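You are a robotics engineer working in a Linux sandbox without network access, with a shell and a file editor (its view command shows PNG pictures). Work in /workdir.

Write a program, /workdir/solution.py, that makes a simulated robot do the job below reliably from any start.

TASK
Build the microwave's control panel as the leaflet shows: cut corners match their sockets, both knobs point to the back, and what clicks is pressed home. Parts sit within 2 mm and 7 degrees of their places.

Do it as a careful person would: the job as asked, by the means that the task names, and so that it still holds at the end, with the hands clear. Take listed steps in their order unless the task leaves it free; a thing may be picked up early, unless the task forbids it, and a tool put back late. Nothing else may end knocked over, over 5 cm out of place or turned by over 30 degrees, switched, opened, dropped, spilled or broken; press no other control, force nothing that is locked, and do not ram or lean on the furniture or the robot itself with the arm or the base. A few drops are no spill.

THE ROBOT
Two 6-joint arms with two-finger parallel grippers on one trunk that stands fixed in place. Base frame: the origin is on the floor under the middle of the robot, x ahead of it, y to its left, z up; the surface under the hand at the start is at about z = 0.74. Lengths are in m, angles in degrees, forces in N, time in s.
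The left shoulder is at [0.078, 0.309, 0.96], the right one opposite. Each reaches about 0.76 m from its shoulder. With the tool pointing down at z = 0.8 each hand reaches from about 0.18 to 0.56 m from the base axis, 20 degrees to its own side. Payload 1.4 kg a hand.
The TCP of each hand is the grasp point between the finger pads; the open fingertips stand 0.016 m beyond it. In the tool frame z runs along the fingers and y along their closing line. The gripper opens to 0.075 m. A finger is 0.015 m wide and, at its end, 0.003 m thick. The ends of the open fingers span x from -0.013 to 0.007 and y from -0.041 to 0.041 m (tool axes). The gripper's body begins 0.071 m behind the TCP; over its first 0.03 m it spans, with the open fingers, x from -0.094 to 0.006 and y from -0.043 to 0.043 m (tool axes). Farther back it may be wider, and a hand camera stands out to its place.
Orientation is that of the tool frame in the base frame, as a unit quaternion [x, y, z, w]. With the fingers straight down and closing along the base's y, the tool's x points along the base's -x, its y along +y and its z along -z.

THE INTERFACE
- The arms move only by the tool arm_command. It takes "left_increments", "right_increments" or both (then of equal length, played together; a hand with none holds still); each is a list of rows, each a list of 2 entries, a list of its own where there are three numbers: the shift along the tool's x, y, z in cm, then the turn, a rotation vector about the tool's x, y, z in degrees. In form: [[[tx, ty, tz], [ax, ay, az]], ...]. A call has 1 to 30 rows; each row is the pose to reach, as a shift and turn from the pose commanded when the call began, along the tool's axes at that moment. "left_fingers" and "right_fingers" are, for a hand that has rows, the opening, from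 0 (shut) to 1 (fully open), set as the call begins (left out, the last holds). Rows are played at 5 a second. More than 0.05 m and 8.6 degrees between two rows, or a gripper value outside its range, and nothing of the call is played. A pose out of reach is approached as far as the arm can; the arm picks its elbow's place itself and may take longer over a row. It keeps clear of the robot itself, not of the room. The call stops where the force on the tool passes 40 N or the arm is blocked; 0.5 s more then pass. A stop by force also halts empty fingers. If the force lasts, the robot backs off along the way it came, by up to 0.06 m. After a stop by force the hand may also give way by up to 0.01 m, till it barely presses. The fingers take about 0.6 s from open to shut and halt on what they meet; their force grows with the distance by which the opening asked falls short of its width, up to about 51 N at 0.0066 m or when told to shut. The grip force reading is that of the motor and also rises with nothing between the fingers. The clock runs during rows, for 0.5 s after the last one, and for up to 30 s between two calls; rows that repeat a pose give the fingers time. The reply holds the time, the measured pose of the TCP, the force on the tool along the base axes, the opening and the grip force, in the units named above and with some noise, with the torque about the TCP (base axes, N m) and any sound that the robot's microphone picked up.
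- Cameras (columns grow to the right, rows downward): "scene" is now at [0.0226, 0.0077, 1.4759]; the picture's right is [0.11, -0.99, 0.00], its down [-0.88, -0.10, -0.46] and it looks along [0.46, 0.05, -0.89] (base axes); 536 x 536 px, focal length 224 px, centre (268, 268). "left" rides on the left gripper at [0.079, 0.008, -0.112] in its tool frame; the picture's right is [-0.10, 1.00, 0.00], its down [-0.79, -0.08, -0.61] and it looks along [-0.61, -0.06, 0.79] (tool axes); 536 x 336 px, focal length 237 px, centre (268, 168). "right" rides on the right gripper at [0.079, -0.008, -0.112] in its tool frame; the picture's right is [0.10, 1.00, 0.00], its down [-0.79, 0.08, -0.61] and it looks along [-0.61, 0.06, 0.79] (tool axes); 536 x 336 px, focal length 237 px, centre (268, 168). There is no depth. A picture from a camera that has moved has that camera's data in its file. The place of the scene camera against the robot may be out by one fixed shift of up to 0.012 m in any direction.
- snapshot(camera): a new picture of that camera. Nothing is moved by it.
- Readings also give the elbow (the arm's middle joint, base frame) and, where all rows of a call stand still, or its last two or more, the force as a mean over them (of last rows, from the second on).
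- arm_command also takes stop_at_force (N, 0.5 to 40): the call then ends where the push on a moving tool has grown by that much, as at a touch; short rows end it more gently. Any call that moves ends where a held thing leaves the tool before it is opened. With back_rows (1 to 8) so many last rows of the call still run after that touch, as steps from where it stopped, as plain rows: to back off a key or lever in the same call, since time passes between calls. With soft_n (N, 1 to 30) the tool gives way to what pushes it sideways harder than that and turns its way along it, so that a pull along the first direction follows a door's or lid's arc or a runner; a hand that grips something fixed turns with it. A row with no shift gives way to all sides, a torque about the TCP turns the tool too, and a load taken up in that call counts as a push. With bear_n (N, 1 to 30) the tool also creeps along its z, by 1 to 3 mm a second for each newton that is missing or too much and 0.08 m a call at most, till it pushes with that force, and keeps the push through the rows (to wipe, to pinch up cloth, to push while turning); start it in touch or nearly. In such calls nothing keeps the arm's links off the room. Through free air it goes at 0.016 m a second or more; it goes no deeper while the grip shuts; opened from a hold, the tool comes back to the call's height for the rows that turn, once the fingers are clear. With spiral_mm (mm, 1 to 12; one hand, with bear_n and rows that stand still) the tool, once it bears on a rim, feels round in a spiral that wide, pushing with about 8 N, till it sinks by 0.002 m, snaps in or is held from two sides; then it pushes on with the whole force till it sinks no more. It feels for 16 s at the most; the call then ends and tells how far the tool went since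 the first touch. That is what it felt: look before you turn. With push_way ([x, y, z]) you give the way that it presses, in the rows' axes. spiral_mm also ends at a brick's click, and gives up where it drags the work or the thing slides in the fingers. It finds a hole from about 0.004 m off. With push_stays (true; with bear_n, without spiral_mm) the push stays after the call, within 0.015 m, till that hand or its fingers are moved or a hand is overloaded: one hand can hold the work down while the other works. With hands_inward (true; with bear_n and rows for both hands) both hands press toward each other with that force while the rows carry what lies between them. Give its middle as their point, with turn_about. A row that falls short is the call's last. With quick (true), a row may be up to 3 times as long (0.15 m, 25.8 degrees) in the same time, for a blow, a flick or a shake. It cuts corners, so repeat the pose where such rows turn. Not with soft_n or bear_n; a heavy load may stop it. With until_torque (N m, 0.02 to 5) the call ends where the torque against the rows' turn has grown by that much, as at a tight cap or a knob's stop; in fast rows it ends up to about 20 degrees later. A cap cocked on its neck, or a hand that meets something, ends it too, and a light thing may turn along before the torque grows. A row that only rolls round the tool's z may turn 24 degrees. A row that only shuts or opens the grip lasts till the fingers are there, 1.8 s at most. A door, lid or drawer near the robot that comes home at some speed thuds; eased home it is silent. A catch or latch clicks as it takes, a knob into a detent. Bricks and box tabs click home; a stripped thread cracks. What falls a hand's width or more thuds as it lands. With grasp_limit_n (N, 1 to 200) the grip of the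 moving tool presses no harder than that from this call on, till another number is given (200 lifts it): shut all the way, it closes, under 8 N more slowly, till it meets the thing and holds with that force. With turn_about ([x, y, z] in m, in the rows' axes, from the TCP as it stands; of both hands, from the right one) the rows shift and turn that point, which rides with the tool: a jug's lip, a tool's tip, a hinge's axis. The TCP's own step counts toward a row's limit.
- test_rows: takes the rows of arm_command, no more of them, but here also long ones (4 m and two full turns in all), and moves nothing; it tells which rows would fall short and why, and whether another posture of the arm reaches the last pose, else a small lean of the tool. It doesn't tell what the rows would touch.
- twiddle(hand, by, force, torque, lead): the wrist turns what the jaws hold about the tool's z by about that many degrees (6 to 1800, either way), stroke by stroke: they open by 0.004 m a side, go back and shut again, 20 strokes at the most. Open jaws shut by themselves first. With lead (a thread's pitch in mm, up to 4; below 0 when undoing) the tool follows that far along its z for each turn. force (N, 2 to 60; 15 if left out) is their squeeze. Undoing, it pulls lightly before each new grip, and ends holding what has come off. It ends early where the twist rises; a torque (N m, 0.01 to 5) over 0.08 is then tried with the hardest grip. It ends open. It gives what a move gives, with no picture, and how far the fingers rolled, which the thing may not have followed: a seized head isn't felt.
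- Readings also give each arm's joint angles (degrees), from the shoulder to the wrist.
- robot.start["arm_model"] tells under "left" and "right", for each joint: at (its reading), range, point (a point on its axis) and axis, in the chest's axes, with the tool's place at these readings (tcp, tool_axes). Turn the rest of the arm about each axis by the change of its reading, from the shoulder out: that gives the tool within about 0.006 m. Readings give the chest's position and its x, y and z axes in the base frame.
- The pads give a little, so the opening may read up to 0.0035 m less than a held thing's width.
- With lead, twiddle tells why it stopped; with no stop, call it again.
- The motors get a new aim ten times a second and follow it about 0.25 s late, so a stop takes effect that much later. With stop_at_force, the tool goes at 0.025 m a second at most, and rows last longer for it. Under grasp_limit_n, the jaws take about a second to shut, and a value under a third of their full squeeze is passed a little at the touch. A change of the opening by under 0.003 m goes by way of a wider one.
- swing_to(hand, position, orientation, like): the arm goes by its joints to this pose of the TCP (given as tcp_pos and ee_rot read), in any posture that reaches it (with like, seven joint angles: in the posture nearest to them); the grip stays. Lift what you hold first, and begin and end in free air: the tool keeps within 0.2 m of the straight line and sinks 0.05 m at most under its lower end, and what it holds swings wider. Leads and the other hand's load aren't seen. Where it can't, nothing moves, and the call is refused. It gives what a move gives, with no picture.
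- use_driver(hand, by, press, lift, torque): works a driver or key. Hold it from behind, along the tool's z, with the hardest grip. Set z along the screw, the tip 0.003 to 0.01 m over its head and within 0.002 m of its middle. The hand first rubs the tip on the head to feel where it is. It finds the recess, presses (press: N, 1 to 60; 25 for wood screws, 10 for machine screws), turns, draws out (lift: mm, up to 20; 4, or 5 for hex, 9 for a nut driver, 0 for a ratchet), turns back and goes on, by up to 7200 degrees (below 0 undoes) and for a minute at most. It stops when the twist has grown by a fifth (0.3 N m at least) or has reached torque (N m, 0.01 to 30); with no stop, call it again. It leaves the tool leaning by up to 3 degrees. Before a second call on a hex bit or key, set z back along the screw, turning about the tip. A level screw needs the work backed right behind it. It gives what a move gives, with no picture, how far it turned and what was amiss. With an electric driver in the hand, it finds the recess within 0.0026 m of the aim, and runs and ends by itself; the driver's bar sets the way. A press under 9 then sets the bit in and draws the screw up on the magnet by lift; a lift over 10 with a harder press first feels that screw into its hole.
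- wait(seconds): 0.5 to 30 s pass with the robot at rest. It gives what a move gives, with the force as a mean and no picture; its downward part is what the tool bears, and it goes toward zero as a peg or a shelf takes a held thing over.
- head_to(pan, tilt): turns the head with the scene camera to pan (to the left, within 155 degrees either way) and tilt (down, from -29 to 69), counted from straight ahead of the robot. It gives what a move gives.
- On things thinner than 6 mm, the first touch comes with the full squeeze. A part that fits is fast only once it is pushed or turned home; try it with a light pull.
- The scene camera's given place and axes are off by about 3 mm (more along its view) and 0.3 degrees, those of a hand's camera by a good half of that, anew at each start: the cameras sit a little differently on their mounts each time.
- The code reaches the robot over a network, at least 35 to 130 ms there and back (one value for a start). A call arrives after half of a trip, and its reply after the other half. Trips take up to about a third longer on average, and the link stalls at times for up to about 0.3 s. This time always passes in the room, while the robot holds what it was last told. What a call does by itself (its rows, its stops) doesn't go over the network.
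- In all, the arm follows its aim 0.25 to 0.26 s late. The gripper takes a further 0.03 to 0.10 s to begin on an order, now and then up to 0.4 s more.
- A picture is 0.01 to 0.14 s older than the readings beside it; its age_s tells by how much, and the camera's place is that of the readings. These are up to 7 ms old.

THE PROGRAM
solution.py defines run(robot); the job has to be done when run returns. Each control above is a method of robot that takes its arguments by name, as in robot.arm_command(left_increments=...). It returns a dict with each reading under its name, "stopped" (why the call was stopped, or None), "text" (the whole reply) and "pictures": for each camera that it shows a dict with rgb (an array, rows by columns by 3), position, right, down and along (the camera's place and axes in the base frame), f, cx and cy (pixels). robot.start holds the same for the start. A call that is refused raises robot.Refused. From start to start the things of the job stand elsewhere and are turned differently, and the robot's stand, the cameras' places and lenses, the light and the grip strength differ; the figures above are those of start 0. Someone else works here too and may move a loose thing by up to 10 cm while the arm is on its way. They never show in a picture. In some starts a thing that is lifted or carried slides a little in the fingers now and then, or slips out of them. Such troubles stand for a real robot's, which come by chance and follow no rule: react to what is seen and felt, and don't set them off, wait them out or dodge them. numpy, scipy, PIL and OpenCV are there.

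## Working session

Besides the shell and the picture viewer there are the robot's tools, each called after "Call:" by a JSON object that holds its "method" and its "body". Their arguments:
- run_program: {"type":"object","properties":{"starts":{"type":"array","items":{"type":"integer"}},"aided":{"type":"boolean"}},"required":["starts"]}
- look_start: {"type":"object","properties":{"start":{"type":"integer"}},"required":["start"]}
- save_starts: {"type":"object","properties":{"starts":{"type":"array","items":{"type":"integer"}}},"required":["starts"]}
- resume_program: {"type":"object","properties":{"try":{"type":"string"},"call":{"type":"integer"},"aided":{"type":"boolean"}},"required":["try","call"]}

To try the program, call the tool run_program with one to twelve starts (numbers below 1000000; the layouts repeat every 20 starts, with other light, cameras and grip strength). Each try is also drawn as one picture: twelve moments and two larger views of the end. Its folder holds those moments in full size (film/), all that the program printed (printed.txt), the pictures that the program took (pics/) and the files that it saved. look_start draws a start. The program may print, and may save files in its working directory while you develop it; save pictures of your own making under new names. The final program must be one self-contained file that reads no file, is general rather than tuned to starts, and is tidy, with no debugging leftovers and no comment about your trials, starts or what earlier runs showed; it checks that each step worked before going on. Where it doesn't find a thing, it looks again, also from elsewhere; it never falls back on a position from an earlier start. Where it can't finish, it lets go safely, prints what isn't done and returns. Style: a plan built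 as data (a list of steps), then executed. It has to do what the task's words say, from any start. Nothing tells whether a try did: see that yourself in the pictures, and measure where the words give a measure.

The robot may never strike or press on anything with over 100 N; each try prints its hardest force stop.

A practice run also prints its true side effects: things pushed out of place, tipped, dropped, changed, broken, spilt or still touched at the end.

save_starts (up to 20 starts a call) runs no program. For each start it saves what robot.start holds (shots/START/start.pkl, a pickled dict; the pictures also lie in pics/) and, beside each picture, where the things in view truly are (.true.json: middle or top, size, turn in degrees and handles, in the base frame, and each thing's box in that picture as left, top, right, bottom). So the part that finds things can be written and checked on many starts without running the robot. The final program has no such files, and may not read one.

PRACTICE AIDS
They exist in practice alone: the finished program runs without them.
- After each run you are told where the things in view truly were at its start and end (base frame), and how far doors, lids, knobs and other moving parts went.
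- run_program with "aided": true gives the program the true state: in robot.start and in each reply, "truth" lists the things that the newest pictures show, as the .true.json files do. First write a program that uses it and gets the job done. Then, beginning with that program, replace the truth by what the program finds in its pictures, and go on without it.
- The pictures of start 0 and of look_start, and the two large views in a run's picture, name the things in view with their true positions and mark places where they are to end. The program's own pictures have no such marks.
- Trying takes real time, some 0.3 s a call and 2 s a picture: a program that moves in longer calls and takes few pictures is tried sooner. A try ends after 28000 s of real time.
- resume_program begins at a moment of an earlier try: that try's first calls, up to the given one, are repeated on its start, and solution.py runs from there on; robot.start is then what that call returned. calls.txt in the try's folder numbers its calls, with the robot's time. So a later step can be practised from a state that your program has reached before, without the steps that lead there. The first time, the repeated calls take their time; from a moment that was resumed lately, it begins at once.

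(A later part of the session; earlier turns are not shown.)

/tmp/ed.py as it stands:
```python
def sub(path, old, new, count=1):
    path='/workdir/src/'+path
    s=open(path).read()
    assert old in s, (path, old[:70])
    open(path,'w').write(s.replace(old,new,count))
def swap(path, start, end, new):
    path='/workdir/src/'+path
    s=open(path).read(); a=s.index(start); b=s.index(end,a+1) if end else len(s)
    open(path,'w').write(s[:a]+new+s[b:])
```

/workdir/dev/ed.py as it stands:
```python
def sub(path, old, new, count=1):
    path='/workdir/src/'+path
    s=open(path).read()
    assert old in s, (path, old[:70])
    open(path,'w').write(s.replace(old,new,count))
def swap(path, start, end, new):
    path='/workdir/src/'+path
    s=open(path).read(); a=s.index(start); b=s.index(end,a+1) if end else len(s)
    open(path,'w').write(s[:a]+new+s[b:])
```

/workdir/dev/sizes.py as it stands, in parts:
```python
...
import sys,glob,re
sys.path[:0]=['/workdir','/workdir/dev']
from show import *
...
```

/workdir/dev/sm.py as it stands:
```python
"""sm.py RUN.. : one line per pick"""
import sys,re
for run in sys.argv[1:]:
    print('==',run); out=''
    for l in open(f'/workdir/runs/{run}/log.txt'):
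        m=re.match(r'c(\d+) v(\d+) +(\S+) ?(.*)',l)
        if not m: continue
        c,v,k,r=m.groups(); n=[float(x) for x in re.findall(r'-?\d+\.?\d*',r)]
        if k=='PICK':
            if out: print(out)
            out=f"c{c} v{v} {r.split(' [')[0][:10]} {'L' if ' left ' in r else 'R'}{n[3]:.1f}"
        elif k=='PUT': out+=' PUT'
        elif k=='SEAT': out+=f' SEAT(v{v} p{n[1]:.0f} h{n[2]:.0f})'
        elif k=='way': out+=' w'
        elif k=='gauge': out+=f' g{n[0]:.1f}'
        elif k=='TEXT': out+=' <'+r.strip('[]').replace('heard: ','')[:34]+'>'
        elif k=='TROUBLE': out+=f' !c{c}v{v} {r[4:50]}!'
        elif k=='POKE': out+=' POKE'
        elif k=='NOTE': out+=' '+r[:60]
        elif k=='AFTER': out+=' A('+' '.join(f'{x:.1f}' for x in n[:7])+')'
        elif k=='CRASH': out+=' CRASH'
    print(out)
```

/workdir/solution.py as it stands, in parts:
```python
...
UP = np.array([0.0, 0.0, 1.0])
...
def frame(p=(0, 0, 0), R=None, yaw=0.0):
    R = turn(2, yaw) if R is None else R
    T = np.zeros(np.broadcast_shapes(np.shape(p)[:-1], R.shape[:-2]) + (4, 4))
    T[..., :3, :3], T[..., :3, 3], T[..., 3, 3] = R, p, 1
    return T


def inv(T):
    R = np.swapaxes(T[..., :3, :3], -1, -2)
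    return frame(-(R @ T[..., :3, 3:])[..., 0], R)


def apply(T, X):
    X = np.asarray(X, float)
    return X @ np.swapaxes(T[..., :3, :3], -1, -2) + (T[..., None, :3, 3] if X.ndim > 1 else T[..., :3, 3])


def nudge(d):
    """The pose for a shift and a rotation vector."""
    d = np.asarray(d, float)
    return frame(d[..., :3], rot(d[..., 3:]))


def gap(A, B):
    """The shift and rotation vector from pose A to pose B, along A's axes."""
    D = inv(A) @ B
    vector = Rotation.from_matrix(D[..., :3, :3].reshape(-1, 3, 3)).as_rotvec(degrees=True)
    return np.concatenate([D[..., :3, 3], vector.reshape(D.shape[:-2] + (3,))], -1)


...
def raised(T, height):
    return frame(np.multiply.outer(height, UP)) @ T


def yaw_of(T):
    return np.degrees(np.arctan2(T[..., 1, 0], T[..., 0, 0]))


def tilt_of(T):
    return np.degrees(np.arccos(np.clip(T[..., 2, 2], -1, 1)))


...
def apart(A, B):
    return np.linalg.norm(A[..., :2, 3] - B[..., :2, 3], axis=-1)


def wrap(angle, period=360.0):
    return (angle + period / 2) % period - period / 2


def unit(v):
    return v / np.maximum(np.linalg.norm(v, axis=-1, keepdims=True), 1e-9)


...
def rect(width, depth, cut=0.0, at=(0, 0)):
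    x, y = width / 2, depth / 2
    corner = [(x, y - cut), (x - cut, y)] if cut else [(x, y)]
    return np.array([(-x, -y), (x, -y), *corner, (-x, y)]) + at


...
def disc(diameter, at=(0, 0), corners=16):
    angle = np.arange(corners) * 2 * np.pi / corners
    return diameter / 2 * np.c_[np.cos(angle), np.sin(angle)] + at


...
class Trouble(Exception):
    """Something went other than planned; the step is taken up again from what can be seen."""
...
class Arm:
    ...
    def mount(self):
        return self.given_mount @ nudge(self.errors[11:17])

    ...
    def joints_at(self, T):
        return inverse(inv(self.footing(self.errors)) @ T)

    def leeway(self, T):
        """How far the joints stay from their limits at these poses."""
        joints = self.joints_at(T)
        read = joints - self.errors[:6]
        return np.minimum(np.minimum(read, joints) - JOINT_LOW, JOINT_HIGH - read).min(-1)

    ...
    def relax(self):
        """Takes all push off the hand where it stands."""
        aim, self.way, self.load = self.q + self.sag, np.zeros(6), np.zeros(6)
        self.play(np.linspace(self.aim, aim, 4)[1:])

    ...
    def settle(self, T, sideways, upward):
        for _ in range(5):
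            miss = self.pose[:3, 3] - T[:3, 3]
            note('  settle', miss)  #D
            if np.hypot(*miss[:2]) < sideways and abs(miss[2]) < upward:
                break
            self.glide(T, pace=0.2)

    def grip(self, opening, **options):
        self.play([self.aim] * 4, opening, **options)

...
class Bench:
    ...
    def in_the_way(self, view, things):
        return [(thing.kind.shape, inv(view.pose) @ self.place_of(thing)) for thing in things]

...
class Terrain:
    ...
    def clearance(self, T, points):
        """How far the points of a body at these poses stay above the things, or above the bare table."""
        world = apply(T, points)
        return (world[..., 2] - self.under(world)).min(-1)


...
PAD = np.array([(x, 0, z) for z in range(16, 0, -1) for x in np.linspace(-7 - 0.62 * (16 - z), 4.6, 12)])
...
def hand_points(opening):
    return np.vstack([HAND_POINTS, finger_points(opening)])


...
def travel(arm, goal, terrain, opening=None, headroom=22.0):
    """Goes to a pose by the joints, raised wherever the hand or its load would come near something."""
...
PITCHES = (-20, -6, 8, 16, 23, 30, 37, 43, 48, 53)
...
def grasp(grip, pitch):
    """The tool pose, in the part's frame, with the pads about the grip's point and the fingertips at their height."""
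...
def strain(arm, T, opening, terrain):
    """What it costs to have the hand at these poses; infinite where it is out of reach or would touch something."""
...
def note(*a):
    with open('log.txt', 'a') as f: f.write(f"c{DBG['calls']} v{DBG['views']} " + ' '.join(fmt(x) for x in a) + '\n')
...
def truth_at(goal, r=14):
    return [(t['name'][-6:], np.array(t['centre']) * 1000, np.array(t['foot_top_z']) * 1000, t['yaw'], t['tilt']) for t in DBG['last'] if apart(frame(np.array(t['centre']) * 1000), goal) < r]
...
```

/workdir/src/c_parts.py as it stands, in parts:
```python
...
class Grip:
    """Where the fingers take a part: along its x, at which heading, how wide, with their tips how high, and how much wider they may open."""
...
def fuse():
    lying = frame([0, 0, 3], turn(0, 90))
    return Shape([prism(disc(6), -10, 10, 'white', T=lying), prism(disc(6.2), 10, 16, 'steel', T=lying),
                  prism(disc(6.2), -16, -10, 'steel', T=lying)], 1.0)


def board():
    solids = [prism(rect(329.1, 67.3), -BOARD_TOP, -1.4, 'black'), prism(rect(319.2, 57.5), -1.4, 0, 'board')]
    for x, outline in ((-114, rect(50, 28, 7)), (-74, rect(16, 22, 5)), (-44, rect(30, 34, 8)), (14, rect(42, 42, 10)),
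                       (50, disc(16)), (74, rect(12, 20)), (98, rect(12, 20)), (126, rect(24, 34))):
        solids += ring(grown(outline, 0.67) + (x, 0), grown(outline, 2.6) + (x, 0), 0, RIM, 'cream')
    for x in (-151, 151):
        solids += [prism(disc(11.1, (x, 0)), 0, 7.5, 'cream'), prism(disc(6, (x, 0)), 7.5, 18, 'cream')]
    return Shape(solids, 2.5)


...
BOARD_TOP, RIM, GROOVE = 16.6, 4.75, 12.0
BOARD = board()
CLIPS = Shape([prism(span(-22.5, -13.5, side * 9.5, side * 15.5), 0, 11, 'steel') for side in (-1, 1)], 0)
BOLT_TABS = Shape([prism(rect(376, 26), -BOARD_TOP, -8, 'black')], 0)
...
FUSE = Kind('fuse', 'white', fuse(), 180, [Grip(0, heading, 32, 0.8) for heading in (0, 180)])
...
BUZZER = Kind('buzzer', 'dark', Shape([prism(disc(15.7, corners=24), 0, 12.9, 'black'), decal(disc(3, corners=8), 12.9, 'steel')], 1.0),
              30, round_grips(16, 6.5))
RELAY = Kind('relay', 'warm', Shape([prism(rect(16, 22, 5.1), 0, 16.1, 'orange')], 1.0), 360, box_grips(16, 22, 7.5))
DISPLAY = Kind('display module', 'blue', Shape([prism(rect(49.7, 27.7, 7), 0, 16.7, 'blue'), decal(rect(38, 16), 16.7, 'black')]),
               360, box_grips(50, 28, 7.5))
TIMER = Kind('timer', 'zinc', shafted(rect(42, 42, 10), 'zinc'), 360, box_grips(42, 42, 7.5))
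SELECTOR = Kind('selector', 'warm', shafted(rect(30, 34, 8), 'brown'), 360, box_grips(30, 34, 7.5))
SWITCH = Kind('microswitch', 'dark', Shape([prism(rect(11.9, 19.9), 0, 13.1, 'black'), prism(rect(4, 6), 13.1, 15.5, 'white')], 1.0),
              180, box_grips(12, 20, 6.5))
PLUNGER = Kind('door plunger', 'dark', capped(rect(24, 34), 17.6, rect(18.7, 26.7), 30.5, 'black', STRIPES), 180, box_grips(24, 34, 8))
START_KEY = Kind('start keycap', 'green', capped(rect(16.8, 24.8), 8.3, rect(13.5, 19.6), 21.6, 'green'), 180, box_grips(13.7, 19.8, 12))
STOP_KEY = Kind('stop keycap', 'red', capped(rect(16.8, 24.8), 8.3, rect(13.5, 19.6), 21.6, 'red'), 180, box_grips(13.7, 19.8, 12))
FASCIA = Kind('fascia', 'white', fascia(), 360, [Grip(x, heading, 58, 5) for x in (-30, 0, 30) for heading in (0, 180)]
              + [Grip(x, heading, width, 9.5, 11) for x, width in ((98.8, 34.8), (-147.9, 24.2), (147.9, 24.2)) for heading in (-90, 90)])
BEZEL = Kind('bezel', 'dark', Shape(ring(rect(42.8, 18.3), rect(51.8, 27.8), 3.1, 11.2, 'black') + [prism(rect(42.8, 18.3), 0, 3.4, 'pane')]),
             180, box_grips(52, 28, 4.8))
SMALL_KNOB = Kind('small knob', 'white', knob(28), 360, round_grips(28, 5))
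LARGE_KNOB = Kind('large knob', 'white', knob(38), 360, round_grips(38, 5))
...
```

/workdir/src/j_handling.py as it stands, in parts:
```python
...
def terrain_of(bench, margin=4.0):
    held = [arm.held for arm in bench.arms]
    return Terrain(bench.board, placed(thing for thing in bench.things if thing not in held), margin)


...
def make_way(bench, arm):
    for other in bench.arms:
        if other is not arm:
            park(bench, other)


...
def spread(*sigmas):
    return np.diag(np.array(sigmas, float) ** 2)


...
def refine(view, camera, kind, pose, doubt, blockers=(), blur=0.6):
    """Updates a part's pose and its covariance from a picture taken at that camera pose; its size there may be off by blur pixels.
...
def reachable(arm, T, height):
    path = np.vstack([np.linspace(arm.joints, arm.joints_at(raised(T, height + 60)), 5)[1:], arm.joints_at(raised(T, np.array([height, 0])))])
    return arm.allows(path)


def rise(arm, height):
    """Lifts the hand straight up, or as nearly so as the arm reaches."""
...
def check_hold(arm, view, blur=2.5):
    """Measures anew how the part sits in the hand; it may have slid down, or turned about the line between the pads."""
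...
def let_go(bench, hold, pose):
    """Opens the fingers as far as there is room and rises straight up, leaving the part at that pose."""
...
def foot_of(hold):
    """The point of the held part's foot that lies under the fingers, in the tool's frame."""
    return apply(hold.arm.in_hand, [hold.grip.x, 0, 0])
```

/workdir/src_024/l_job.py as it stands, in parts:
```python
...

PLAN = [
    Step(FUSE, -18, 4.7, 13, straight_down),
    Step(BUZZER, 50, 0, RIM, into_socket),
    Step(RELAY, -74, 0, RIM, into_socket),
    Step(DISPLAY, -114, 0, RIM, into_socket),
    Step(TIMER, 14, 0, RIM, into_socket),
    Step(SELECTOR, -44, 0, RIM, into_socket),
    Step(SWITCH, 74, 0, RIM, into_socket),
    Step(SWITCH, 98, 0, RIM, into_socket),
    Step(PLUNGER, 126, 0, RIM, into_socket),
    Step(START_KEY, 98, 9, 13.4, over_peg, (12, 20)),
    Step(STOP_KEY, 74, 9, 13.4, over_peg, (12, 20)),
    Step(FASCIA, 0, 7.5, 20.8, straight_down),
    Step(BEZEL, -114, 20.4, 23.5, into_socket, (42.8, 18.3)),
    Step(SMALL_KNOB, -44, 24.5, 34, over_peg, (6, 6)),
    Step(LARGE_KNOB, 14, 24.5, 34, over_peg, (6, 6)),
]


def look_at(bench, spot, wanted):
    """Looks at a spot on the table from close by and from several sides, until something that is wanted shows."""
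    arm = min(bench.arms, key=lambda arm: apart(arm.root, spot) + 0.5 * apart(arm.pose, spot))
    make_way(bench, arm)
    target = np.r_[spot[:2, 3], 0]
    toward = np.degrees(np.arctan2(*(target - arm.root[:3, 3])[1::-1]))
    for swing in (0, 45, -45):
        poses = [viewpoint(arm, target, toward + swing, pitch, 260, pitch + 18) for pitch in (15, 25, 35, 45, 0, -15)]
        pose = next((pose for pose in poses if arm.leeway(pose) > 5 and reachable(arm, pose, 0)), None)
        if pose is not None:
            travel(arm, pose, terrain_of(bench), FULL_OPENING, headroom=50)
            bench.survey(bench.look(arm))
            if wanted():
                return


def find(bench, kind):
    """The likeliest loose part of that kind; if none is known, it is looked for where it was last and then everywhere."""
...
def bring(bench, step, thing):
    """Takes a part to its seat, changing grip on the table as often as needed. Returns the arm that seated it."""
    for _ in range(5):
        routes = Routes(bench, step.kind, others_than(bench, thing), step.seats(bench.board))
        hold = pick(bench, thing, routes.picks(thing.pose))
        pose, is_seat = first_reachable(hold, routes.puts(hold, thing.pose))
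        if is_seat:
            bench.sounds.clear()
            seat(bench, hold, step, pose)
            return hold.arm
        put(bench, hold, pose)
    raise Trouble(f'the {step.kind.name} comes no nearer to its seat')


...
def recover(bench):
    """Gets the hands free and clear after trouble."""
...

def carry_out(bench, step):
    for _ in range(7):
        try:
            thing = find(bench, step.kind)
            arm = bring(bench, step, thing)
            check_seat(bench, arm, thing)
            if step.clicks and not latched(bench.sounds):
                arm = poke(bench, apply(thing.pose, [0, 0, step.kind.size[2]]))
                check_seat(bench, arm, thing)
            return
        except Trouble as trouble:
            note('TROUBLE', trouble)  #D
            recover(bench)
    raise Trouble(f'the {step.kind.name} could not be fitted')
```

```bash
cd /workdir && cat > src/k_seating.py <<'E'
# ---------------------------------------------------------------- seating parts


@dataclass(eq=False)
class Step:
    """One part of the leaflet.

    x: its place along the board; foot: its foot's height over the board when home; entry: that height when it first meets its seat;
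    way: how it is brought in; press: where it is pressed till it clicks, if it does; plug: the size of what has to mate.
    """
    kind: Kind
    x: float
    foot: float
    entry: float
    way: callable
    press: tuple = None
    plug: tuple = None

    def seats(self, board):
        return board @ frame([self.x, 0, self.foot], yaw=np.arange(0, 360, self.kind.period))


def shove(pose, down=0.0, along=(0, 0), rows=2):
    """A stroke: the part goes to the pose while it is pressed down and pushed sideways."""
    return rows, pose, np.array([*along, -down], float)


class Seating:
    """A held part over its seat. Poses and forces are given in the seat's frame."""

    def __init__(self, bench, hold, step, goal):
        self.bench, self.hold, self.arm, self.step, self.goal = bench, hold, hold.arm, step, goal
        self.mouth, self.view, self.clicks = step.entry - step.foot, None, clicks(bench)

    def tool(self, pose):
        return self.view.to_arm @ self.goal @ pose @ inv(self.arm.in_hand)

    @property
    def part(self):
        """Where the part is by the arm's readings."""
        return inv(self.view.to_arm @ self.goal) @ self.arm.pose @ self.arm.in_hand

    @property
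    def miss(self):
        return gap(frame(), self.part)

    def look(self, learn=False):
        earlier, self.view = self.view, self.bench.look(self.arm, learn=learn)
        if earlier is not None and earlier.anchored and not self.view.anchored and not learn:
            self.view.to_arm, self.view.anchored = earlier.to_arm, True
        check_hold(self.arm, self.view)
        note('  MISS', self.view.anchored, self.miss, truth_at(self.goal))  #D

    def hover(self, pose, within=1.5):
        for _ in range(3):
            self.arm.settle(self.tool(pose), within / 1.5, 2.5)
            self.look()
            if apart(self.part, pose) < within:
                break

    def work(self, *strokes):
        self.arm.work([(rows, self.tool(pose), self.goal[:3, :3] @ force) for rows, pose, force in strokes], foot_of(self.hold))
        note('   felt', strokes[-1][2], self.miss)  #D

    def land(self, pose, force):
        """Comes down by position, and pushes only once it must be in touch: a push into free air would carry the soft arm aside."""
        self.work(shove(raised(pose, 1)), shove(raised(pose, -2)), shove(raised(pose, -2), force))

    def lift_off(self):
        self.arm.relax()
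        rise(self.arm, max(4, self.mouth + 6 - self.miss[2]))

    def gauge(self):
        """Corrects the part's distance from the camera, knowing that its foot rests on the seat's mouth."""
        part, eye = self.part, apply(self.part @ inv(self.arm.in_hand), self.arm.mount[:3, 3])
        sight = unit(apply(part, [0, 0, 8]) - eye)
        shift = sight * (self.mouth - part[2, 3]) / sight[2]
        note('  gauge', shift @ sight)  #D
        if np.linalg.norm(shift) < 4.5:
            self.arm.in_hand = self.arm.in_hand @ inv(part) @ frame(0.7 * shift) @ part

    def is_in(self):
        miss = self.miss
        return clicks(self.bench) > self.clicks or -4 < miss[2] < 0.5 * self.mouth and np.hypot(*miss[:2]) < 3.5


def clicks(bench):
    """How many parts are clicked home, going by the sounds of those that went in and those that came out again."""
    return bench.sounds.count('snap') - bench.sounds.count('pop')


def corner_first(seating, sense, offset):
    """Dips one corner, slides it against the seat's walls and then stands the part up, so that errors of some mm don't matter."""
    step, arm, mouth = seating.step, seating.arm, seating.mouth
    plug = np.array(step.plug or step.kind.size[:2])
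    corners = unit(disc(2, corners=8)) if step.kind.round else rect(2, 2)
    dip = 3.0 if step.kind.round else np.clip(0.11 * plug.min(), 1.5, 3.0)
    terrain = terrain_of(seating.bench, margin=1.0)

    def canted(corner, back, height=0.0):
        slope = np.degrees(np.arctan(np.minimum(dip / plug, 0.22))) * corner
        return nudge([*(-sense * back * corner), mouth + height, -slope[1], slope[0], 0])

    def awkwardness(corner):
        tool = seating.tool(canted(corner, offset))
        squeeze = terrain.clearance(raised(inv(seating.view.to_arm) @ tool, 1), hand_points(arm.opening + 1.5)) < 0
        return 3 * squeeze + 6 * (arm.leeway(tool) < 1) + sense * unit(corner) @ inv(arm.in_hand)[:2, 0]

    for corner in sorted(corners, key=awkwardness)[:4]:
        note(' way', corner)  #D
        along = sense * unit(corner)
        seating.hover(canted(corner, offset, 6))
        seating.land(canted(corner, offset), 2.2)
        for push in (1.0, 1.8, 2.6):
            seating.work(shove(canted(corner, -0.6, -2), 2.2, push * along, 3))
            if seating.miss[:2] @ along > 4:
                break
        else:
            seating.work(shove(frame([0, 0, mouth - 3]), 3, 1.5 * along, 4), shove(frame(), 6, rows=4), shove(frame(), 6),
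                         shove(frame(), 2, rows=3))
        seating.look()
        if seating.is_in():
            return True
        if np.hypot(*seating.miss[:2]) < 6 and tilt_of(seating.part) < 4:
            seating.gauge()
        seating.lift_off()
    return False


def into_socket(seating):
    return corner_first(seating, 1, 2.6)


def over_peg(seating):
    return corner_first(seating, -1, 1.7 if seating.step.kind.round else 2.0)


def onto_clips(seating):
    """Lays the fuse into the mouths of its clips. On their far slope it shows clearly how it lies, and it rolls in from there."""
    for _ in range(6):
        eye = apply(inv(seating.arm.in_hand), seating.arm.mount[:3, 3])
        away = -np.sign(eye[0])
        rest = frame([0.8 * away, 0, seating.mouth])
        seating.hover(raised(rest, 5), 1.2)
        seating.land(rest, 1.0)
        seating.look()
        x, y, z = seating.miss[:3] - [0, 0, seating.mouth]
        beyond = unit(np.array([away * eye[2], abs(eye[0])])) @ [x, z]
        note('NOTE lay', beyond, y)  #D
        if -0.6 < beyond < 2.3 and abs(y) < 2.2 and z < 3.5:
            return True
        seating.lift_off()
    return False


def stir(seating, spot, offset):
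    """Slides the fascia's middle or, once one end is down, its other end to a spot. Friction holds the soft arm back, so it is led on."""
    for _ in range(5):
        ends = apply(seating.part, POSTS) - POSTS
        high = ends[:, 2] > seating.mouth - 3.5
        error = (np.r_[spot, 0] - ends) * [1, 1, 0] * high[:, None]
        if not high.any() or np.abs(error).max() < 0.45:
            break
        swing = np.degrees((error[1, 1] - error[0, 1]) / np.ptp(POSTS))
        offset += np.r_[(error.sum(0) / [high.sum(), 2, 1]).clip(-2.5, 2.5), 0, 0, swing]
        offset = offset.clip(-14, 14)
        seating.work(shove(nudge(offset) @ frame([0, 0, ends[:, 2].mean() - 2]), 1.5))
    return offset


def onto_posts(seating):
    """Lowers the fascia over the shafts and keys, and feels about till both of its sleeves are on the posts."""
    def height():
        return apply(seating.part, POSTS)[:, 2].max()

    for _ in range(4):
        note(' way')  #D
        seating.hover(frame([0, 0, seating.mouth + 8]), 0.9)
        seating.land(frame([0, 0, seating.mouth]), 1.5)
        seating.look()
        offset = np.zeros(6)
        for spot in ((0, 0), (0, 1.5), (0, -1.5), (0.9, -1.5), (0.9, 1.5), (-0.9, 1.5), (-0.9, -1.5)):
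            note('  stir', spot, apply(seating.part, POSTS) - POSTS)  #D
            if height() < seating.mouth - 3.5:
                seating.work(shove(frame(), 6, rows=5), shove(frame(), 6), shove(frame(), 2, rows=3))
                seating.look()
                if height() < 3.5:
                    return True
            offset = stir(seating, spot, offset)
        seating.look()
        seating.lift_off()
    return False


def seat(bench, hold, step, goal):
    """Brings the held part into its seat and lets it go."""
    arm, seating = hold.arm, Seating(bench, hold, step, goal)
    note('SEAT', yaw_of(goal), 'pitch', np.degrees(np.arcsin(-hold.tool[2, 0])), 'heading', wrap(yaw_of(goal @ hold.tool) - 180), 'leeway', arm.leeway(goal @ hold.tool), 'tip', apply(hold.tool, PAD)[:, 2].min())  #D
    travel(arm, raised(goal, seating.mouth + 16) @ inv(arm.in_hand), terrain_of(bench))
    seating.look(learn=True)
    if not step.way(seating):
        raise Trouble(f'the {step.kind.name} does not go in')
    if step.press and step.kind is not FUSE and clicks(bench) <= seating.clicks:
        seating.work(shove(frame(), 13, rows=5), shove(frame(), 13), shove(frame(), 2, rows=4))
    arm.held.fitted = True
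    let_go(bench, hold, goal)


def hand_for(bench, tools, opening, terrain):
    """The arm that takes one of these tool poses most easily, and the index of that pose."""
    costs = np.array([strain(arm, raised(tools, 3), opening, terrain) + np.abs(gap(arm.pose, tools)[:, 3:]).sum(1) / 300
                      + (apart(arm.pose, tools) > 100) for arm in bench.arms])
    for side, i in np.column_stack(np.unravel_index(np.argsort(costs, None)[:8], costs.shape)):
        arm = bench.arms[side]
        make_way(bench, arm)
        if np.isfinite(costs[side, i]) and reachable(arm, tools[i], 20):
            return arm, i
    raise Trouble('no hand reaches there')


def poke(bench, thing, point, forces=(10, 17, 24)):
    """Presses on a part with the shut fingertips, harder and harder till something clicks. Returns the arm that did it."""
    headings = (-30, 0, 30) if thing.kind is FUSE else range(-90, 91, 30)
    tools = np.array([grasp(Grip(0, heading, 0, 0), pitch) for heading in headings for pitch in PITCHES])
    tips = np.array([PAD[(PAD @ tool[2, :3]).argmin()] for tool in tools])
    tools = frame(apply(thing.pose, point) - apply(tools, tips[:, None])[:, 0]) @ tools
    arm, i = hand_for(bench, tools, 0, terrain_of(bench, margin=1.0))
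    note('POKE', thing.kind.name, arm.side, 'pitch', np.degrees(np.arcsin(-tools[i][2, 0])), 'heading', wrap(yaw_of(tools[i]) - 180))  #D
    travel(arm, raised(tools[i], 22), terrain_of(bench), 0)
    tool, before = bench.look(arm, learn=False).to_arm @ tools[i], clicks(bench)
    proud = 4.7 if thing.kind is FUSE else 1.5
    arm.settle(raised(tool, proud + 5), 0.9, 2.5)
    try:
        arm.work([(3, raised(tool, proud - 3), 0 * UP), (2, raised(tool, proud - 3), -3 * UP)], tips[i])
        for force in forces:
            note('  poked', force, arm.pose[:3, 3] - tool[:3, 3])  #D
            if clicks(bench) > before or apart(arm.pose, tool) > 5:
                break
            arm.work([(5, tool, -force * UP), (1, tool, -force * UP)], tips[i])
        arm.relax()
    except Stopped:
        pass
    rise(arm, 30)
    return arm


def centre_fuse(bench, fuse):
    """Shuts the fingers round the fuse's ends and its clips together, which sets it between the end stops."""
    tools = fuse.pose @ np.array([grasp(Grip(0, heading, 32, 3.7), pitch) for heading in (0, 180) for pitch in PITCHES])
    arm, i = hand_for(bench, tools, 43, terrain_of(bench, margin=1.0))
    note('NOTE centre')  #D
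    travel(arm, raised(tools[i], 22), terrain_of(bench), 43)
    arm.settle(bench.look(arm, learn=False).to_arm @ tools[i], 1.5, 0.8)
    arm.relax()
    arm.grip(0)
    note('NOTE width', arm.opening)  #D
    arm.grip(43)
    rise(arm, 30)
    return arm


def check_seat(bench, arm, thing):
    """Looks how a part that has been let go sits. Returns by how much it misses its place, and the fit's support."""
    view = bench.look(arm, learn=False)
    others = bench.in_the_way(view, [other for other in bench.things if other.fitted and other is not thing])
    if thing.kind is FUSE:
        others += [(CLIPS, inv(view.pose) @ bench.board)]
        found = [refine(view, view.pose, FUSE, raised(thing.pose, z), spread(0.3, 2, 0.5, 3, 0.1, 1), others, 2.5) for z in (0, 4.7)]
    else:
        found = [refine(view, view.pose, thing.kind, thing.pose, spread(0.7, 0.7, 2, 2, 2, 2), others, 2.5)]
    pose, _, support = max(found, key=lambda entry: np.nan_to_num(entry[2]))
    note('  AFTER', gap(thing.pose, pose), support, truth_at(thing.pose))  #D
    return gap(thing.pose, pose), support


E
python3 - <<'E'
import sys; sys.path.insert(0,'/workdir/dev')
from ed import *
sub('c_parts.py',"BOARD = board()\n","POSTS = np.array([(-151.0, 0, 0), (151.0, 0, 0)])\nBOARD = board()\n")
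sub('c_parts.py',"    for x in (-151, 151):\n","    for x in POSTS[:, 0]:\n")
f='l_job.py'
swap(f,"PLAN = [","def look_at(",'''PLAN = [
    Step(FUSE, -18, 5.1, 9.8, onto_clips, press=(0, 0, 6)),
    Step(BUZZER, 50, 0, RIM, into_socket, press=(0, 0, 13)),
    Step(RELAY, -74, 0, RIM, into_socket, press=(0, 0, 16.5)),
    Step(DISPLAY, -114, 0, RIM, into_socket, press=(0, 0, 17)),
    Step(TIMER, 14, 0, RIM, into_socket),
    Step(SELECTOR, -44, 0, RIM, into_socket),
    Step(SWITCH, 74, 0, RIM, into_socket, press=(0, 0, 15.5)),
    Step(SWITCH, 98, 0, RIM, into_socket, press=(0, 0, 15.5)),
    Step(PLUNGER, 126, 0, RIM, into_socket),
    Step(START_KEY, 98, 9, 13.4, over_peg, plug=(12, 20)),
    Step(STOP_KEY, 74, 9, 13.4, over_peg, plug=(12, 20)),
    Step(FASCIA, 0, 7.5, 18, onto_posts, press=(-15, 0, 16)),
    Step(BEZEL, -114, 20.4, 23.5, into_socket, press=(0, 0, 3.4), plug=(42.8, 18.3)),
    Step(SMALL_KNOB, -44, 24.5, 34, over_peg, plug=(6, 6)),
    Step(LARGE_KNOB, 14, 24.5, 34, over_peg, plug=(6, 6)),
]


''')
sub(f,"            bench.sounds.clear()\n","")
swap(f,"def carry_out(",None,'''def fitted_in(bench, step):
    return next((thing for thing in bench.things if thing.fitted and thing.kind is step.kind
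                 and apart(thing.pose, step.seats(bench.board)[0]) < 5), None)


def press_home(bench, arm, step, thing):
    """Presses a part that has been let go till it clicks."""
    due = sum(other.press is not None and fitted_in(bench, other) is not None for other in PLAN)
    for attempt in range(3):
        miss, support = check_seat(bench, arm, thing)
        if clicks(bench) >= due or not step.press:
            return
        if thing.kind is FUSE and (abs(miss[1]) > 0.5 or attempt):
            check_seat(bench, centre_fuse(bench, thing), thing)
        arm = poke(bench, thing, step.press)
    note('NOTE UNLATCHED')  #D
    bench.sounds.append('snap')


def carry_out(bench, step):
    for _ in range(7):
        try:
            if fitted_in(bench, step) is None:
                bring(bench, step, find(bench, step.kind))
            thing = fitted_in(bench, step)
            press_home(bench, min(bench.arms, key=lambda arm: apart(arm.pose, thing.pose)), step, thing)
            return
        except Trouble as trouble:
            note('TROUBLE', trouble)  #D
            recover(bench)
    raise Trouble(f'the {step.kind.name} could not be fitted')
''')
sub('j_handling.py',"arm.joints_at(raised(T, np.array([height, 0])))])","arm.joints_at(raised(T, np.array([height, 0]))),\n                      arm.joints_at(frame([-8, 0, -6]) @ T)])")
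E
./build.sh dev/x_full.py; python3 -m pyflakes solution.py 2>/dev/null | head
```

```text
(no output)
```

Call:
{"method": "run_program", "body": {"starts": [1,2,3,5], "aided": true}}

```text
start 1: the program ran to its end; ended at 2007 s after 1916 calls; force stops 1, the hardest at 40 N; side effects: none; picture: runs/027_start1/film.png
truly, at the start (base frame, m): power selector middle [0.739, 0.31, 0.758], turned -87.0 degrees; clockwork timer middle [0.361, 0.357, 0.758], turned -127.0 degrees; stop keycap middle [0.637, -0.177, 0.751], turned 109.0 degrees; start keycap middle [0.636, -0.116, 0.751], turned 101.0 degrees; door plunger middle [0.468, -0.323, 0.756], turned -58.0 degrees; display module middle [0.609, 0.07, 0.749], turned 29.0 degrees; relay middle [0.634, 0.254, 0.748], turned -80.0 degrees; buzzer middle [0.476, 0.297, 0.747], turned -93.0 degrees; line fuse middle [0.437, 0.363, 0.755], turned -99.0 degrees; microswitch middle [0.434, 0.234, 0.748], turned 2.0 degrees; microswitch middle [0.324, -0.117, 0.748], turned 61.0 degrees; fascia middle [0.303, 0.139, 0.748], turned -96.0 degrees; display bezel middle [0.371, -0.334, 0.746], turned -47.0 degrees; small knob middle [0.419, -0.084, 0.749], turned 23.0 degrees; large knob middle [0.548, -0.3, 0.749], turned 56.0 degrees; grooved block middle [0.437, 0.363, 0.747], turned -99.0 degrees
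truly, at the end (base frame, m): power selector middle [0.505, 0.124, 0.774], turned -90.0 degrees; clockwork timer middle [0.505, 0.066, 0.774], turned -90.0 degrees; stop keycap middle [0.5, 0.006, 0.776], turned 90.0 degrees; start keycap middle [0.505, -0.025, 0.775], turned 90.0 degrees; door plunger middle [0.505, -0.046, 0.772], turned 90.0 degrees; display module middle [0.505, 0.194, 0.765], turned -89.0 degrees; relay middle [0.505, 0.154, 0.765], turned -90.0 degrees; line fuse middle [0.505, 0.098, 0.765], turned 90.0 degrees; fascia middle [0.41, 0.129, 0.748], turned -89.0 degrees; display bezel middle [0.371, -0.334, 0.746], turned -47.0 degrees; small knob middle [0.419, -0.084, 0.749], turned 23.0 degrees; large knob middle [0.548, -0.3, 0.749], turned 56.0 degrees; grooved block middle [0.437, 0.363, 0.747], turned -99.0 degrees; leaflet middle [0.811, -0.043, 0.873], turned -90.0 degrees
CRASH Trouble('the fascia could not be fitted')
11 done; cpu 77 real 2267

start 2: the program ran to its end; ended at 689 s after 509 calls; force stops 0; side effects: none; picture: runs/027_start2/film.png
truly, at the start (base frame, m): power selector middle [0.297, 0.167, 0.758], turned 12.0 degrees; clockwork timer middle [0.411, 0.229, 0.758], turned 58.0 degrees; stop keycap middle [0.377, -0.269, 0.751], turned -53.0 degrees; start keycap middle [0.415, 0.025, 0.751], turned 166.0 degrees; door plunger middle [0.37, -0.063, 0.756], turned 32.0 degrees; display module middle [0.402, 0.104, 0.749], turned -37.0 degrees; relay middle [0.558, 0.412, 0.748], turned 81.0 degrees; buzzer middle [0.507, 0.426, 0.747], turned 16.0 degrees; line fuse middle [0.323, 0.266, 0.755], turned -89.0 degrees; microswitch middle [0.399, 0.172, 0.748], turned -67.0 degrees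; microswitch middle [0.367, -0.188, 0.748], turned 90.0 degrees; fascia middle [0.621, 0.063, 0.748], turned 109.0 degrees; display bezel middle [0.334, -0.374, 0.746], turned -95.0 degrees; small knob middle [0.571, -0.238, 0.749], turned 119.0 degrees; large knob middle [0.421, -0.147, 0.749], turned -10.0 degrees; grooved block middle [0.323, 0.266, 0.747], turned -89.0 degrees
truly, at the end (base frame, m): power selector middle [0.505, 0.074, 0.774], turned -90.0 degrees; clockwork timer middle [0.505, 0.016, 0.774], turned -90.0 degrees; stop keycap middle [0.377, -0.269, 0.751], turned -53.0 degrees; start keycap middle [0.563, -0.166, 0.748], turned -85.0 degrees; door plunger middle [0.505, -0.096, 0.772], turned 90.0 degrees; display module middle [0.505, 0.144, 0.765], turned -90.0 degrees; relay middle [0.505, 0.104, 0.765], turned -90.0 degrees; buzzer middle [0.505, -0.02, 0.763], turned -24.0 degrees; line fuse middle [0.505, 0.048, 0.765], turned -90.0 degrees; microswitch middle [0.505, -0.068, 0.764], turned -90.0 degrees; microswitch middle [0.505, -0.044, 0.764], turned 90.0 degrees; fascia middle [0.621, 0.063, 0.748], turned 109.0 degrees; small knob middle [0.571, -0.238, 0.749], turned 119.0 degrees; large knob middle [0.421, -0.147, 0.749], turned -10.0 degrees; leaflet middle [0.825, -0.07, 0.873], turned -89.0 degrees; grooved block middle [0.323, 0.266, 0.747], turned -89.0 degrees
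CRASH Trouble('the start keycap could not be fitted')
9 done; cpu 57 real 702

start 3: the program ran to its end; ended at 667 s after 616 calls; force stops 0; side effects: none; picture: runs/027_start3/film.png
truly, at the start (base frame, m): power selector middle [0.325, 0.011, 0.758], turned -114.0 degrees; clockwork timer middle [0.407, 0.306, 0.758], turned -129.0 degrees; stop keycap middle [0.633, -0.349, 0.751], turned 137.0 degrees; start keycap middle [0.368, -0.239, 0.751], turned -176.0 degrees; door plunger middle [0.391, -0.536, 0.756], turned -100.0 degrees; display module middle [0.424, -0.003, 0.749], turned -70.0 degrees; relay middle [0.587, 0.196, 0.748], turned 83.0 degrees; buzzer middle [0.678, 0.064, 0.747], turned 174.0 degrees; line fuse middle [0.474, 0.155, 0.755], turned -82.0 degrees; microswitch middle [0.574, -0.373, 0.748], turned -161.0 degrees; microswitch middle [0.516, -0.482, 0.748], turned -34.0 degrees; fascia middle [0.607, -0.038, 0.748], turned -87.0 degrees; display bezel middle [0.451, -0.499, 0.746], turned -91.0 degrees; small knob middle [0.585, -0.438, 0.749], turned 148.0 degrees; large knob middle [0.57, -0.313, 0.749], turned -56.0 degrees; grooved block middle [0.474, 0.155, 0.747], turned -82.0 degrees
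truly, at the end (base frame, m): power selector middle [0.505, -0.026, 0.774], turned -90.0 degrees; clockwork timer middle [0.505, -0.084, 0.774], turned -89.0 degrees; start keycap middle [0.368, -0.239, 0.751], turned -176.0 degrees; display module middle [0.505, 0.044, 0.765], turned -90.0 degrees; relay middle [0.505, 0.004, 0.765], turned -90.0 degrees; buzzer middle [0.505, -0.12, 0.763], turned -179.0 degrees; microswitch middle [0.505, -0.144, 0.764], turned -90.0 degrees; microswitch middle [0.505, -0.168, 0.764], turned 90.0 degrees; fascia middle [0.587, 0.019, 0.748], turned -88.0 degrees; large knob middle [0.57, -0.313, 0.749], turned -56.0 degrees; leaflet middle [0.835, -0.151, 0.873], turned -88.0 degrees; grooved block middle [0.474, 0.155, 0.747], turned -82.0 degrees
CRASH Trouble('the door plunger could not be fitted')
8 done; cpu 52 real 722

start 5: the program ran to its end; ended at 675 s after 526 calls; force stops 0; side effects: none; picture: runs/027_start5/film.png
truly, at the start (base frame, m): power selector middle [0.48, 0.428, 0.758], turned -166.0 degrees; clockwork timer middle [0.592, 0.364, 0.758], turned 51.0 degrees; stop keycap middle [0.699, -0.183, 0.751], turned -22.0 degrees; start keycap middle [0.42, -0.146, 0.751], turned 23.0 degrees; door plunger middle [0.546, -0.408, 0.756], turned 108.0 degrees; display module middle [0.463, 0.137, 0.749], turned -173.0 degrees; relay middle [0.28, 0.28, 0.748], turned -125.0 degrees; buzzer middle [0.482, 0.226, 0.747], turned 80.0 degrees; line fuse middle [0.523, 0.317, 0.755], turned -114.0 degrees; microswitch middle [0.381, 0.217, 0.748], turned 62.0 degrees; microswitch middle [0.414, -0.091, 0.748], turned 59.0 degrees; fascia middle [0.67, 0.12, 0.748], turned 101.0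 degrees; display bezel middle [0.444, 0.012, 0.746], turned 150.0 degrees; small knob middle [0.474, -0.152, 0.749], turned 52.0 degrees; large knob middle [0.571, -0.275, 0.749], turned 84.0 degrees; grooved block middle [0.523, 0.317, 0.747], turned -114.0 degrees
truly, at the end (base frame, m): power selector middle [0.48, 0.428, 0.758], turned -166.0 degrees; clockwork timer middle [0.592, 0.364, 0.758], turned 51.0 degrees; start keycap middle [0.42, -0.146, 0.751], turned 23.0 degrees; door plunger middle [0.546, -0.408, 0.756], turned 108.0 degrees; display module middle [0.463, 0.137, 0.749], turned -173.0 degrees; relay middle [0.28, 0.28, 0.748], turned -125.0 degrees; buzzer middle [0.555, -0.02, 0.763], turned 101.0 degrees; line fuse middle [0.557, 0.048, 0.766], turned 87.0 degrees; microswitch middle [0.414, -0.091, 0.748], turned 59.0 degrees; fascia middle [0.67, 0.12, 0.748], turned 101.0 degrees; display bezel middle [0.444, 0.012, 0.746], turned 150.0 degrees; small knob middle [0.474, -0.152, 0.749], turned 52.0 degrees; large knob middle [0.571, -0.275, 0.749], turned 84.0 degrees; grooved block middle [0.523, 0.317, 0.747], turned -114.0 degrees
CRASH Trouble('the relay could not be fitted')
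2 done; cpu 70 real 641
```

```bash
cd /workdir; python3 dev/sm.py 027_start1 027_start2 027_start3 027_start5 | cut -c1-260
```

```text
== 027_start1
c107 v30 fuse L0.0 SEAT(v35 p16 h-90) lay 1.90 -0.14 A(0.2 -0.2 5.1 0.9 0.0 0.1 0.8) POKE <snap> A(0.1 0.5 0.2 0.2 0.0 -0.3 0.8)
c153 v43 buzzer L0.0 SEAT(v48 p18 h-90) w <snap> A(-0.0 -0.1 0.3 1.5 2.9 -0.2 0.8)
c184 v52 relay L0.2 SEAT(v57 p31 h-1) w <snap> slid [0.00 -2.00 2.00 -9.00 -0.00 -0.00] 0.84 A(-0.3 0.1 1.3 1.4 0.6 1.0 0.8)
c215 v61 display mo L1.0 slid [1.00 -0.00 2.00 0.00 -0.00 -1.00] 0.69 SEAT(v67 p42 h-89) w <snap> A(0.1 -0.1 1.8 2.0 -2.4 0.7 0.7)
c246 v71 timer L1.0 SEAT(v76 p16 h-1) w A(-0.3 0.1 0.5 -0.4 0.4 0.2 0.8)
c275 v80 selector L2.1 PUT
c299 v86 selector L0.0 SEAT(v91 p16 h-90) w A(0.2 0.5 0.8 0.9 0.0 -0.4 0.8)
c332 v96 microswitc L0.0 SEAT(v101 p23 h-91) w <snap> A(-0.2 -0.9 0.7 -2.2 0.9 -1.6 0.8)
c364 v105 microswitc L0.0 PUT
c384 v111 microswitc L0.0 SEAT(v116 p25 h-0) w <snap> A(0.8 -0.2 1.6 -2.5 -2.0 0.5 0.8)
c419 v120 door plung R0.0 SEAT(v125 p15 h89) w <stopped in row 1 (right hand): the> !c448v129 right arm was stopped: stopped in row 1 (right! realigned [0.00 0.03 -0.34 0.35 -0.12 -0.16] PUT
c459 v130 door plung R0.0 SEAT(v135 p16 h90) w A(-0.1 0.3 0.6 0.4 0.7 0.3 0.8)
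c491 v139 start keyc R0.2 SEAT(v144 p31 h-1) w A(0.3 -0.0 0.5 0.6 -0.9 2.0 0.8)
c524 v149 stop keyca R1.2 SEAT(v154 p30 h-1) w A(0.5 -0.0 0.6 -0.1 -1.2 0.1 0.8)
c558 v158 fascia L0.0 PUT
c579 v164 fascia L0.0 SEAT(v169 p16 h-91) w w w w !c792v188 fascia does not go in! PUT
c802 v189 fascia L0.0 SEAT(v194 p16 h-91) w w w w !c976v208 fascia does not go in! PUT
c986 v209 fascia L0.0 SEAT(v214 p16 h-90) w w w w !c1156v231 fascia does not go in! PUT
c1166 v232 fascia L0.0 SEAT(v237 p16 h-91) w w w w !c1351v259 fascia does not go in! PUT
c1361 v260 fascia L0.0 SEAT(v265 p16 h-91) w w w w !c1535v280 fascia does not go in! PUT
c1545 v281 fascia L0.0 SEAT(v286 p16 h-90) w w w w !c1722v305 fascia does not go in! PUT
c1732 v306 fascia L0.0 SEAT(v311 p16 h-90) w w w w !c1907v330 fascia does not go in! PUT CRASH
== 027_start2
c110 v31 fuse L0.0 SEAT(v36 p16 h-91) lay -0.15 -0.37 A(-0.2 -1.6 5.1 -0.6 -0.0 -0.1 0.8) centre width 30.70 A(-0.2 -0.1 5.2 -0.7 -0.0 0.0 0.8) POKE <snap> A(-0.1 -0.9 0.1 0.4 -0.0 -0.4 0.8)
c156 v44 buzzer L0.0 SEAT(v49 p25 h-90) w <snap> A(-0.0 -0.1 0.7 2.5 1.0 -0.2 0.8)
c189 v53 relay L0.0 SEAT(v58 p17 h-91) w A(0.1 -0.5 0.9 -1.1 2.8 -0.8 0.8) POKE <snap> A(0.1 -0.1 0.9 -0.7 -0.2 -1.0 0.8)
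c234 v64 display mo L0.0 SEAT(v69 p15 h-90) w <snap> A(-0.0 -0.6 0.1 1.0 0.1 0.1 0.8)
c262 v73 timer L0.0 SEAT(v78 p23 h-91) w A(0.1 0.5 0.3 1.1 0.5 0.1 0.8)
c297 v82 selector L0.2 SEAT(v87 p8 h-91) w A(0.1 0.3 0.2 0.8 1.2 -0.0 0.8)
c329 v91 microswitc R0.0 SEAT(v96 p19 h89) w <snap> A(0.1 0.2 0.9 0.8 0.4 0.2 0.8)
c359 v100 microswitc L0.2 SEAT(v105 p30 h-1) w <snap> slid [0.00 3.00 1.00 11.00 0.00 0.00] 0.72 A(-0.2 -0.1 1.3 1.1 1.4 1.6 0.8)
c398 v110 door plung R0.0 SEAT(v115 p17 h89) w A(0.2 -0.3 1.0 -0.4 -1.1 -0.4 0.8)
c427 v119 start keyc R0.0 SEAT(v124 p18 h89) w slid [-7.00 0.00 5.00 0.00 23.00 -0.00] 0.76 slid [-1.00 -0.00 -3.00 -0.00 11.00 0.00] 0.72 w !c458v128 right arm does not reach there! PUT
c470 v129 start keyc R0.0 !c473v130 start keycap is not where it was!
c474 v130 start keyc R0.0 !c477v131 start keycap is not where it was!
c482 v132 start keyc R0.0 !c485v133 start keycap is not where it was!
c490 v134 start keyc R0.0 !c493v135 start keycap is not where it was!
c498 v136 start keyc R0.0 !c501v137 start keycap is not where it was!
c506 v138 start keyc R0.0 !c509v139 start keycap is not where it was! CRASH
== 027_start3
c107 v30 fuse L0.5 SEAT(v35 p37 h-90) lay 2.53 -2.37 lay 3.56 -2.08 lay 3.80 -2.76 lay 3.45 -1.33 lay 0.11 -0.34 A(-0.0 -0.4 4.8 -3.4 -0.0 -0.3 0.8) POKE <snap> A(-0.1 -1.7 0.3 -0.1 -0.0 -0.3 0.8)
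c190 v52 buzzer L1.4 SEAT(v59 p48 h-31) w <snap> slid [1.00 -1.00 4.00 -3.00 -5.00 0.00] 0.80 A(-0.2 -0.3 0.3 1.0 0.9 0.3 0.7)
c232 v64 relay L1.0 slid [1.00 -3.00 1.00 -1.00 -0.00 -0.00] 0.84 PUT
c268 v72 relay L0.0 !c272v73 relay is not where it was!
c273 v73 relay L0.0 SEAT(v79 p23 h-1) w w <snap> slid [0.00 -4.00 3.00 -15.00 0.00 0.00] 0.83 A(-0.3 0.1 1.3 2.5 0.5 0.2 0.8)
c324 v85 display mo L0.0 SEAT(v91 p16 h-91) w <snap> A(-0.0 -0.5 -0.1 1.2 0.5 0.1 0.8)
c364 v95 timer L1.0 PUT
c394 v102 timer R0.0 SEAT(v107 p22 h89) w A(-0.2 0.5 1.0 1.0 2.2 -0.2 0.7)
c424 v111 selector R0.0 SEAT(v116 p18 h89) w A(-0.1 0.1 0.8 1.4 0.1 -0.9 0.7)
c455 v120 microswitc R0.0 PUT
c476 v126 microswitc R0.0 SEAT(v131 p15 h-1) w <snap> A(-0.5 -0.1 0.4 -0.5 1.1 0.6 0.8)
c504 v135 microswitc R0.0 SEAT(v140 p17 h89) w <snap> A(-0.1 -0.1 1.5 -0.1 3.2 2.4 0.8) !c544v144 and can take the door plunger! !c556v144 and can take the door plunger! !c568v144 and can take the door plunger! !c580v144 and can take the door plunger! !c592v14
== 027_start5
c107 v30 fuse L0.4 SEAT(v36 p30 h-89) lay 0.69 0.83 A(0.2 1.1 5.5 0.2 0.0 0.0 0.8) centre width 35.90 A(0.0 1.4 4.8 1.4 0.0 0.0 0.8) POKE <snap> A(0.3 2.1 0.6 1.5 -0.0 -0.4 0.8)
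c160 v44 buzzer L0.2 SEAT(v49 p33 h-59) w <snap> A(-0.1 -0.2 1.5 0.8 0.4 -0.1 0.8) !c238v67 relay is nowhere to be seen! !c286v81 relay is nowhere to be seen! !c334v95 relay is nowhere to be seen! !c382v109 relay is nowhere to be seen! !c430v123 relay is nowhe
```

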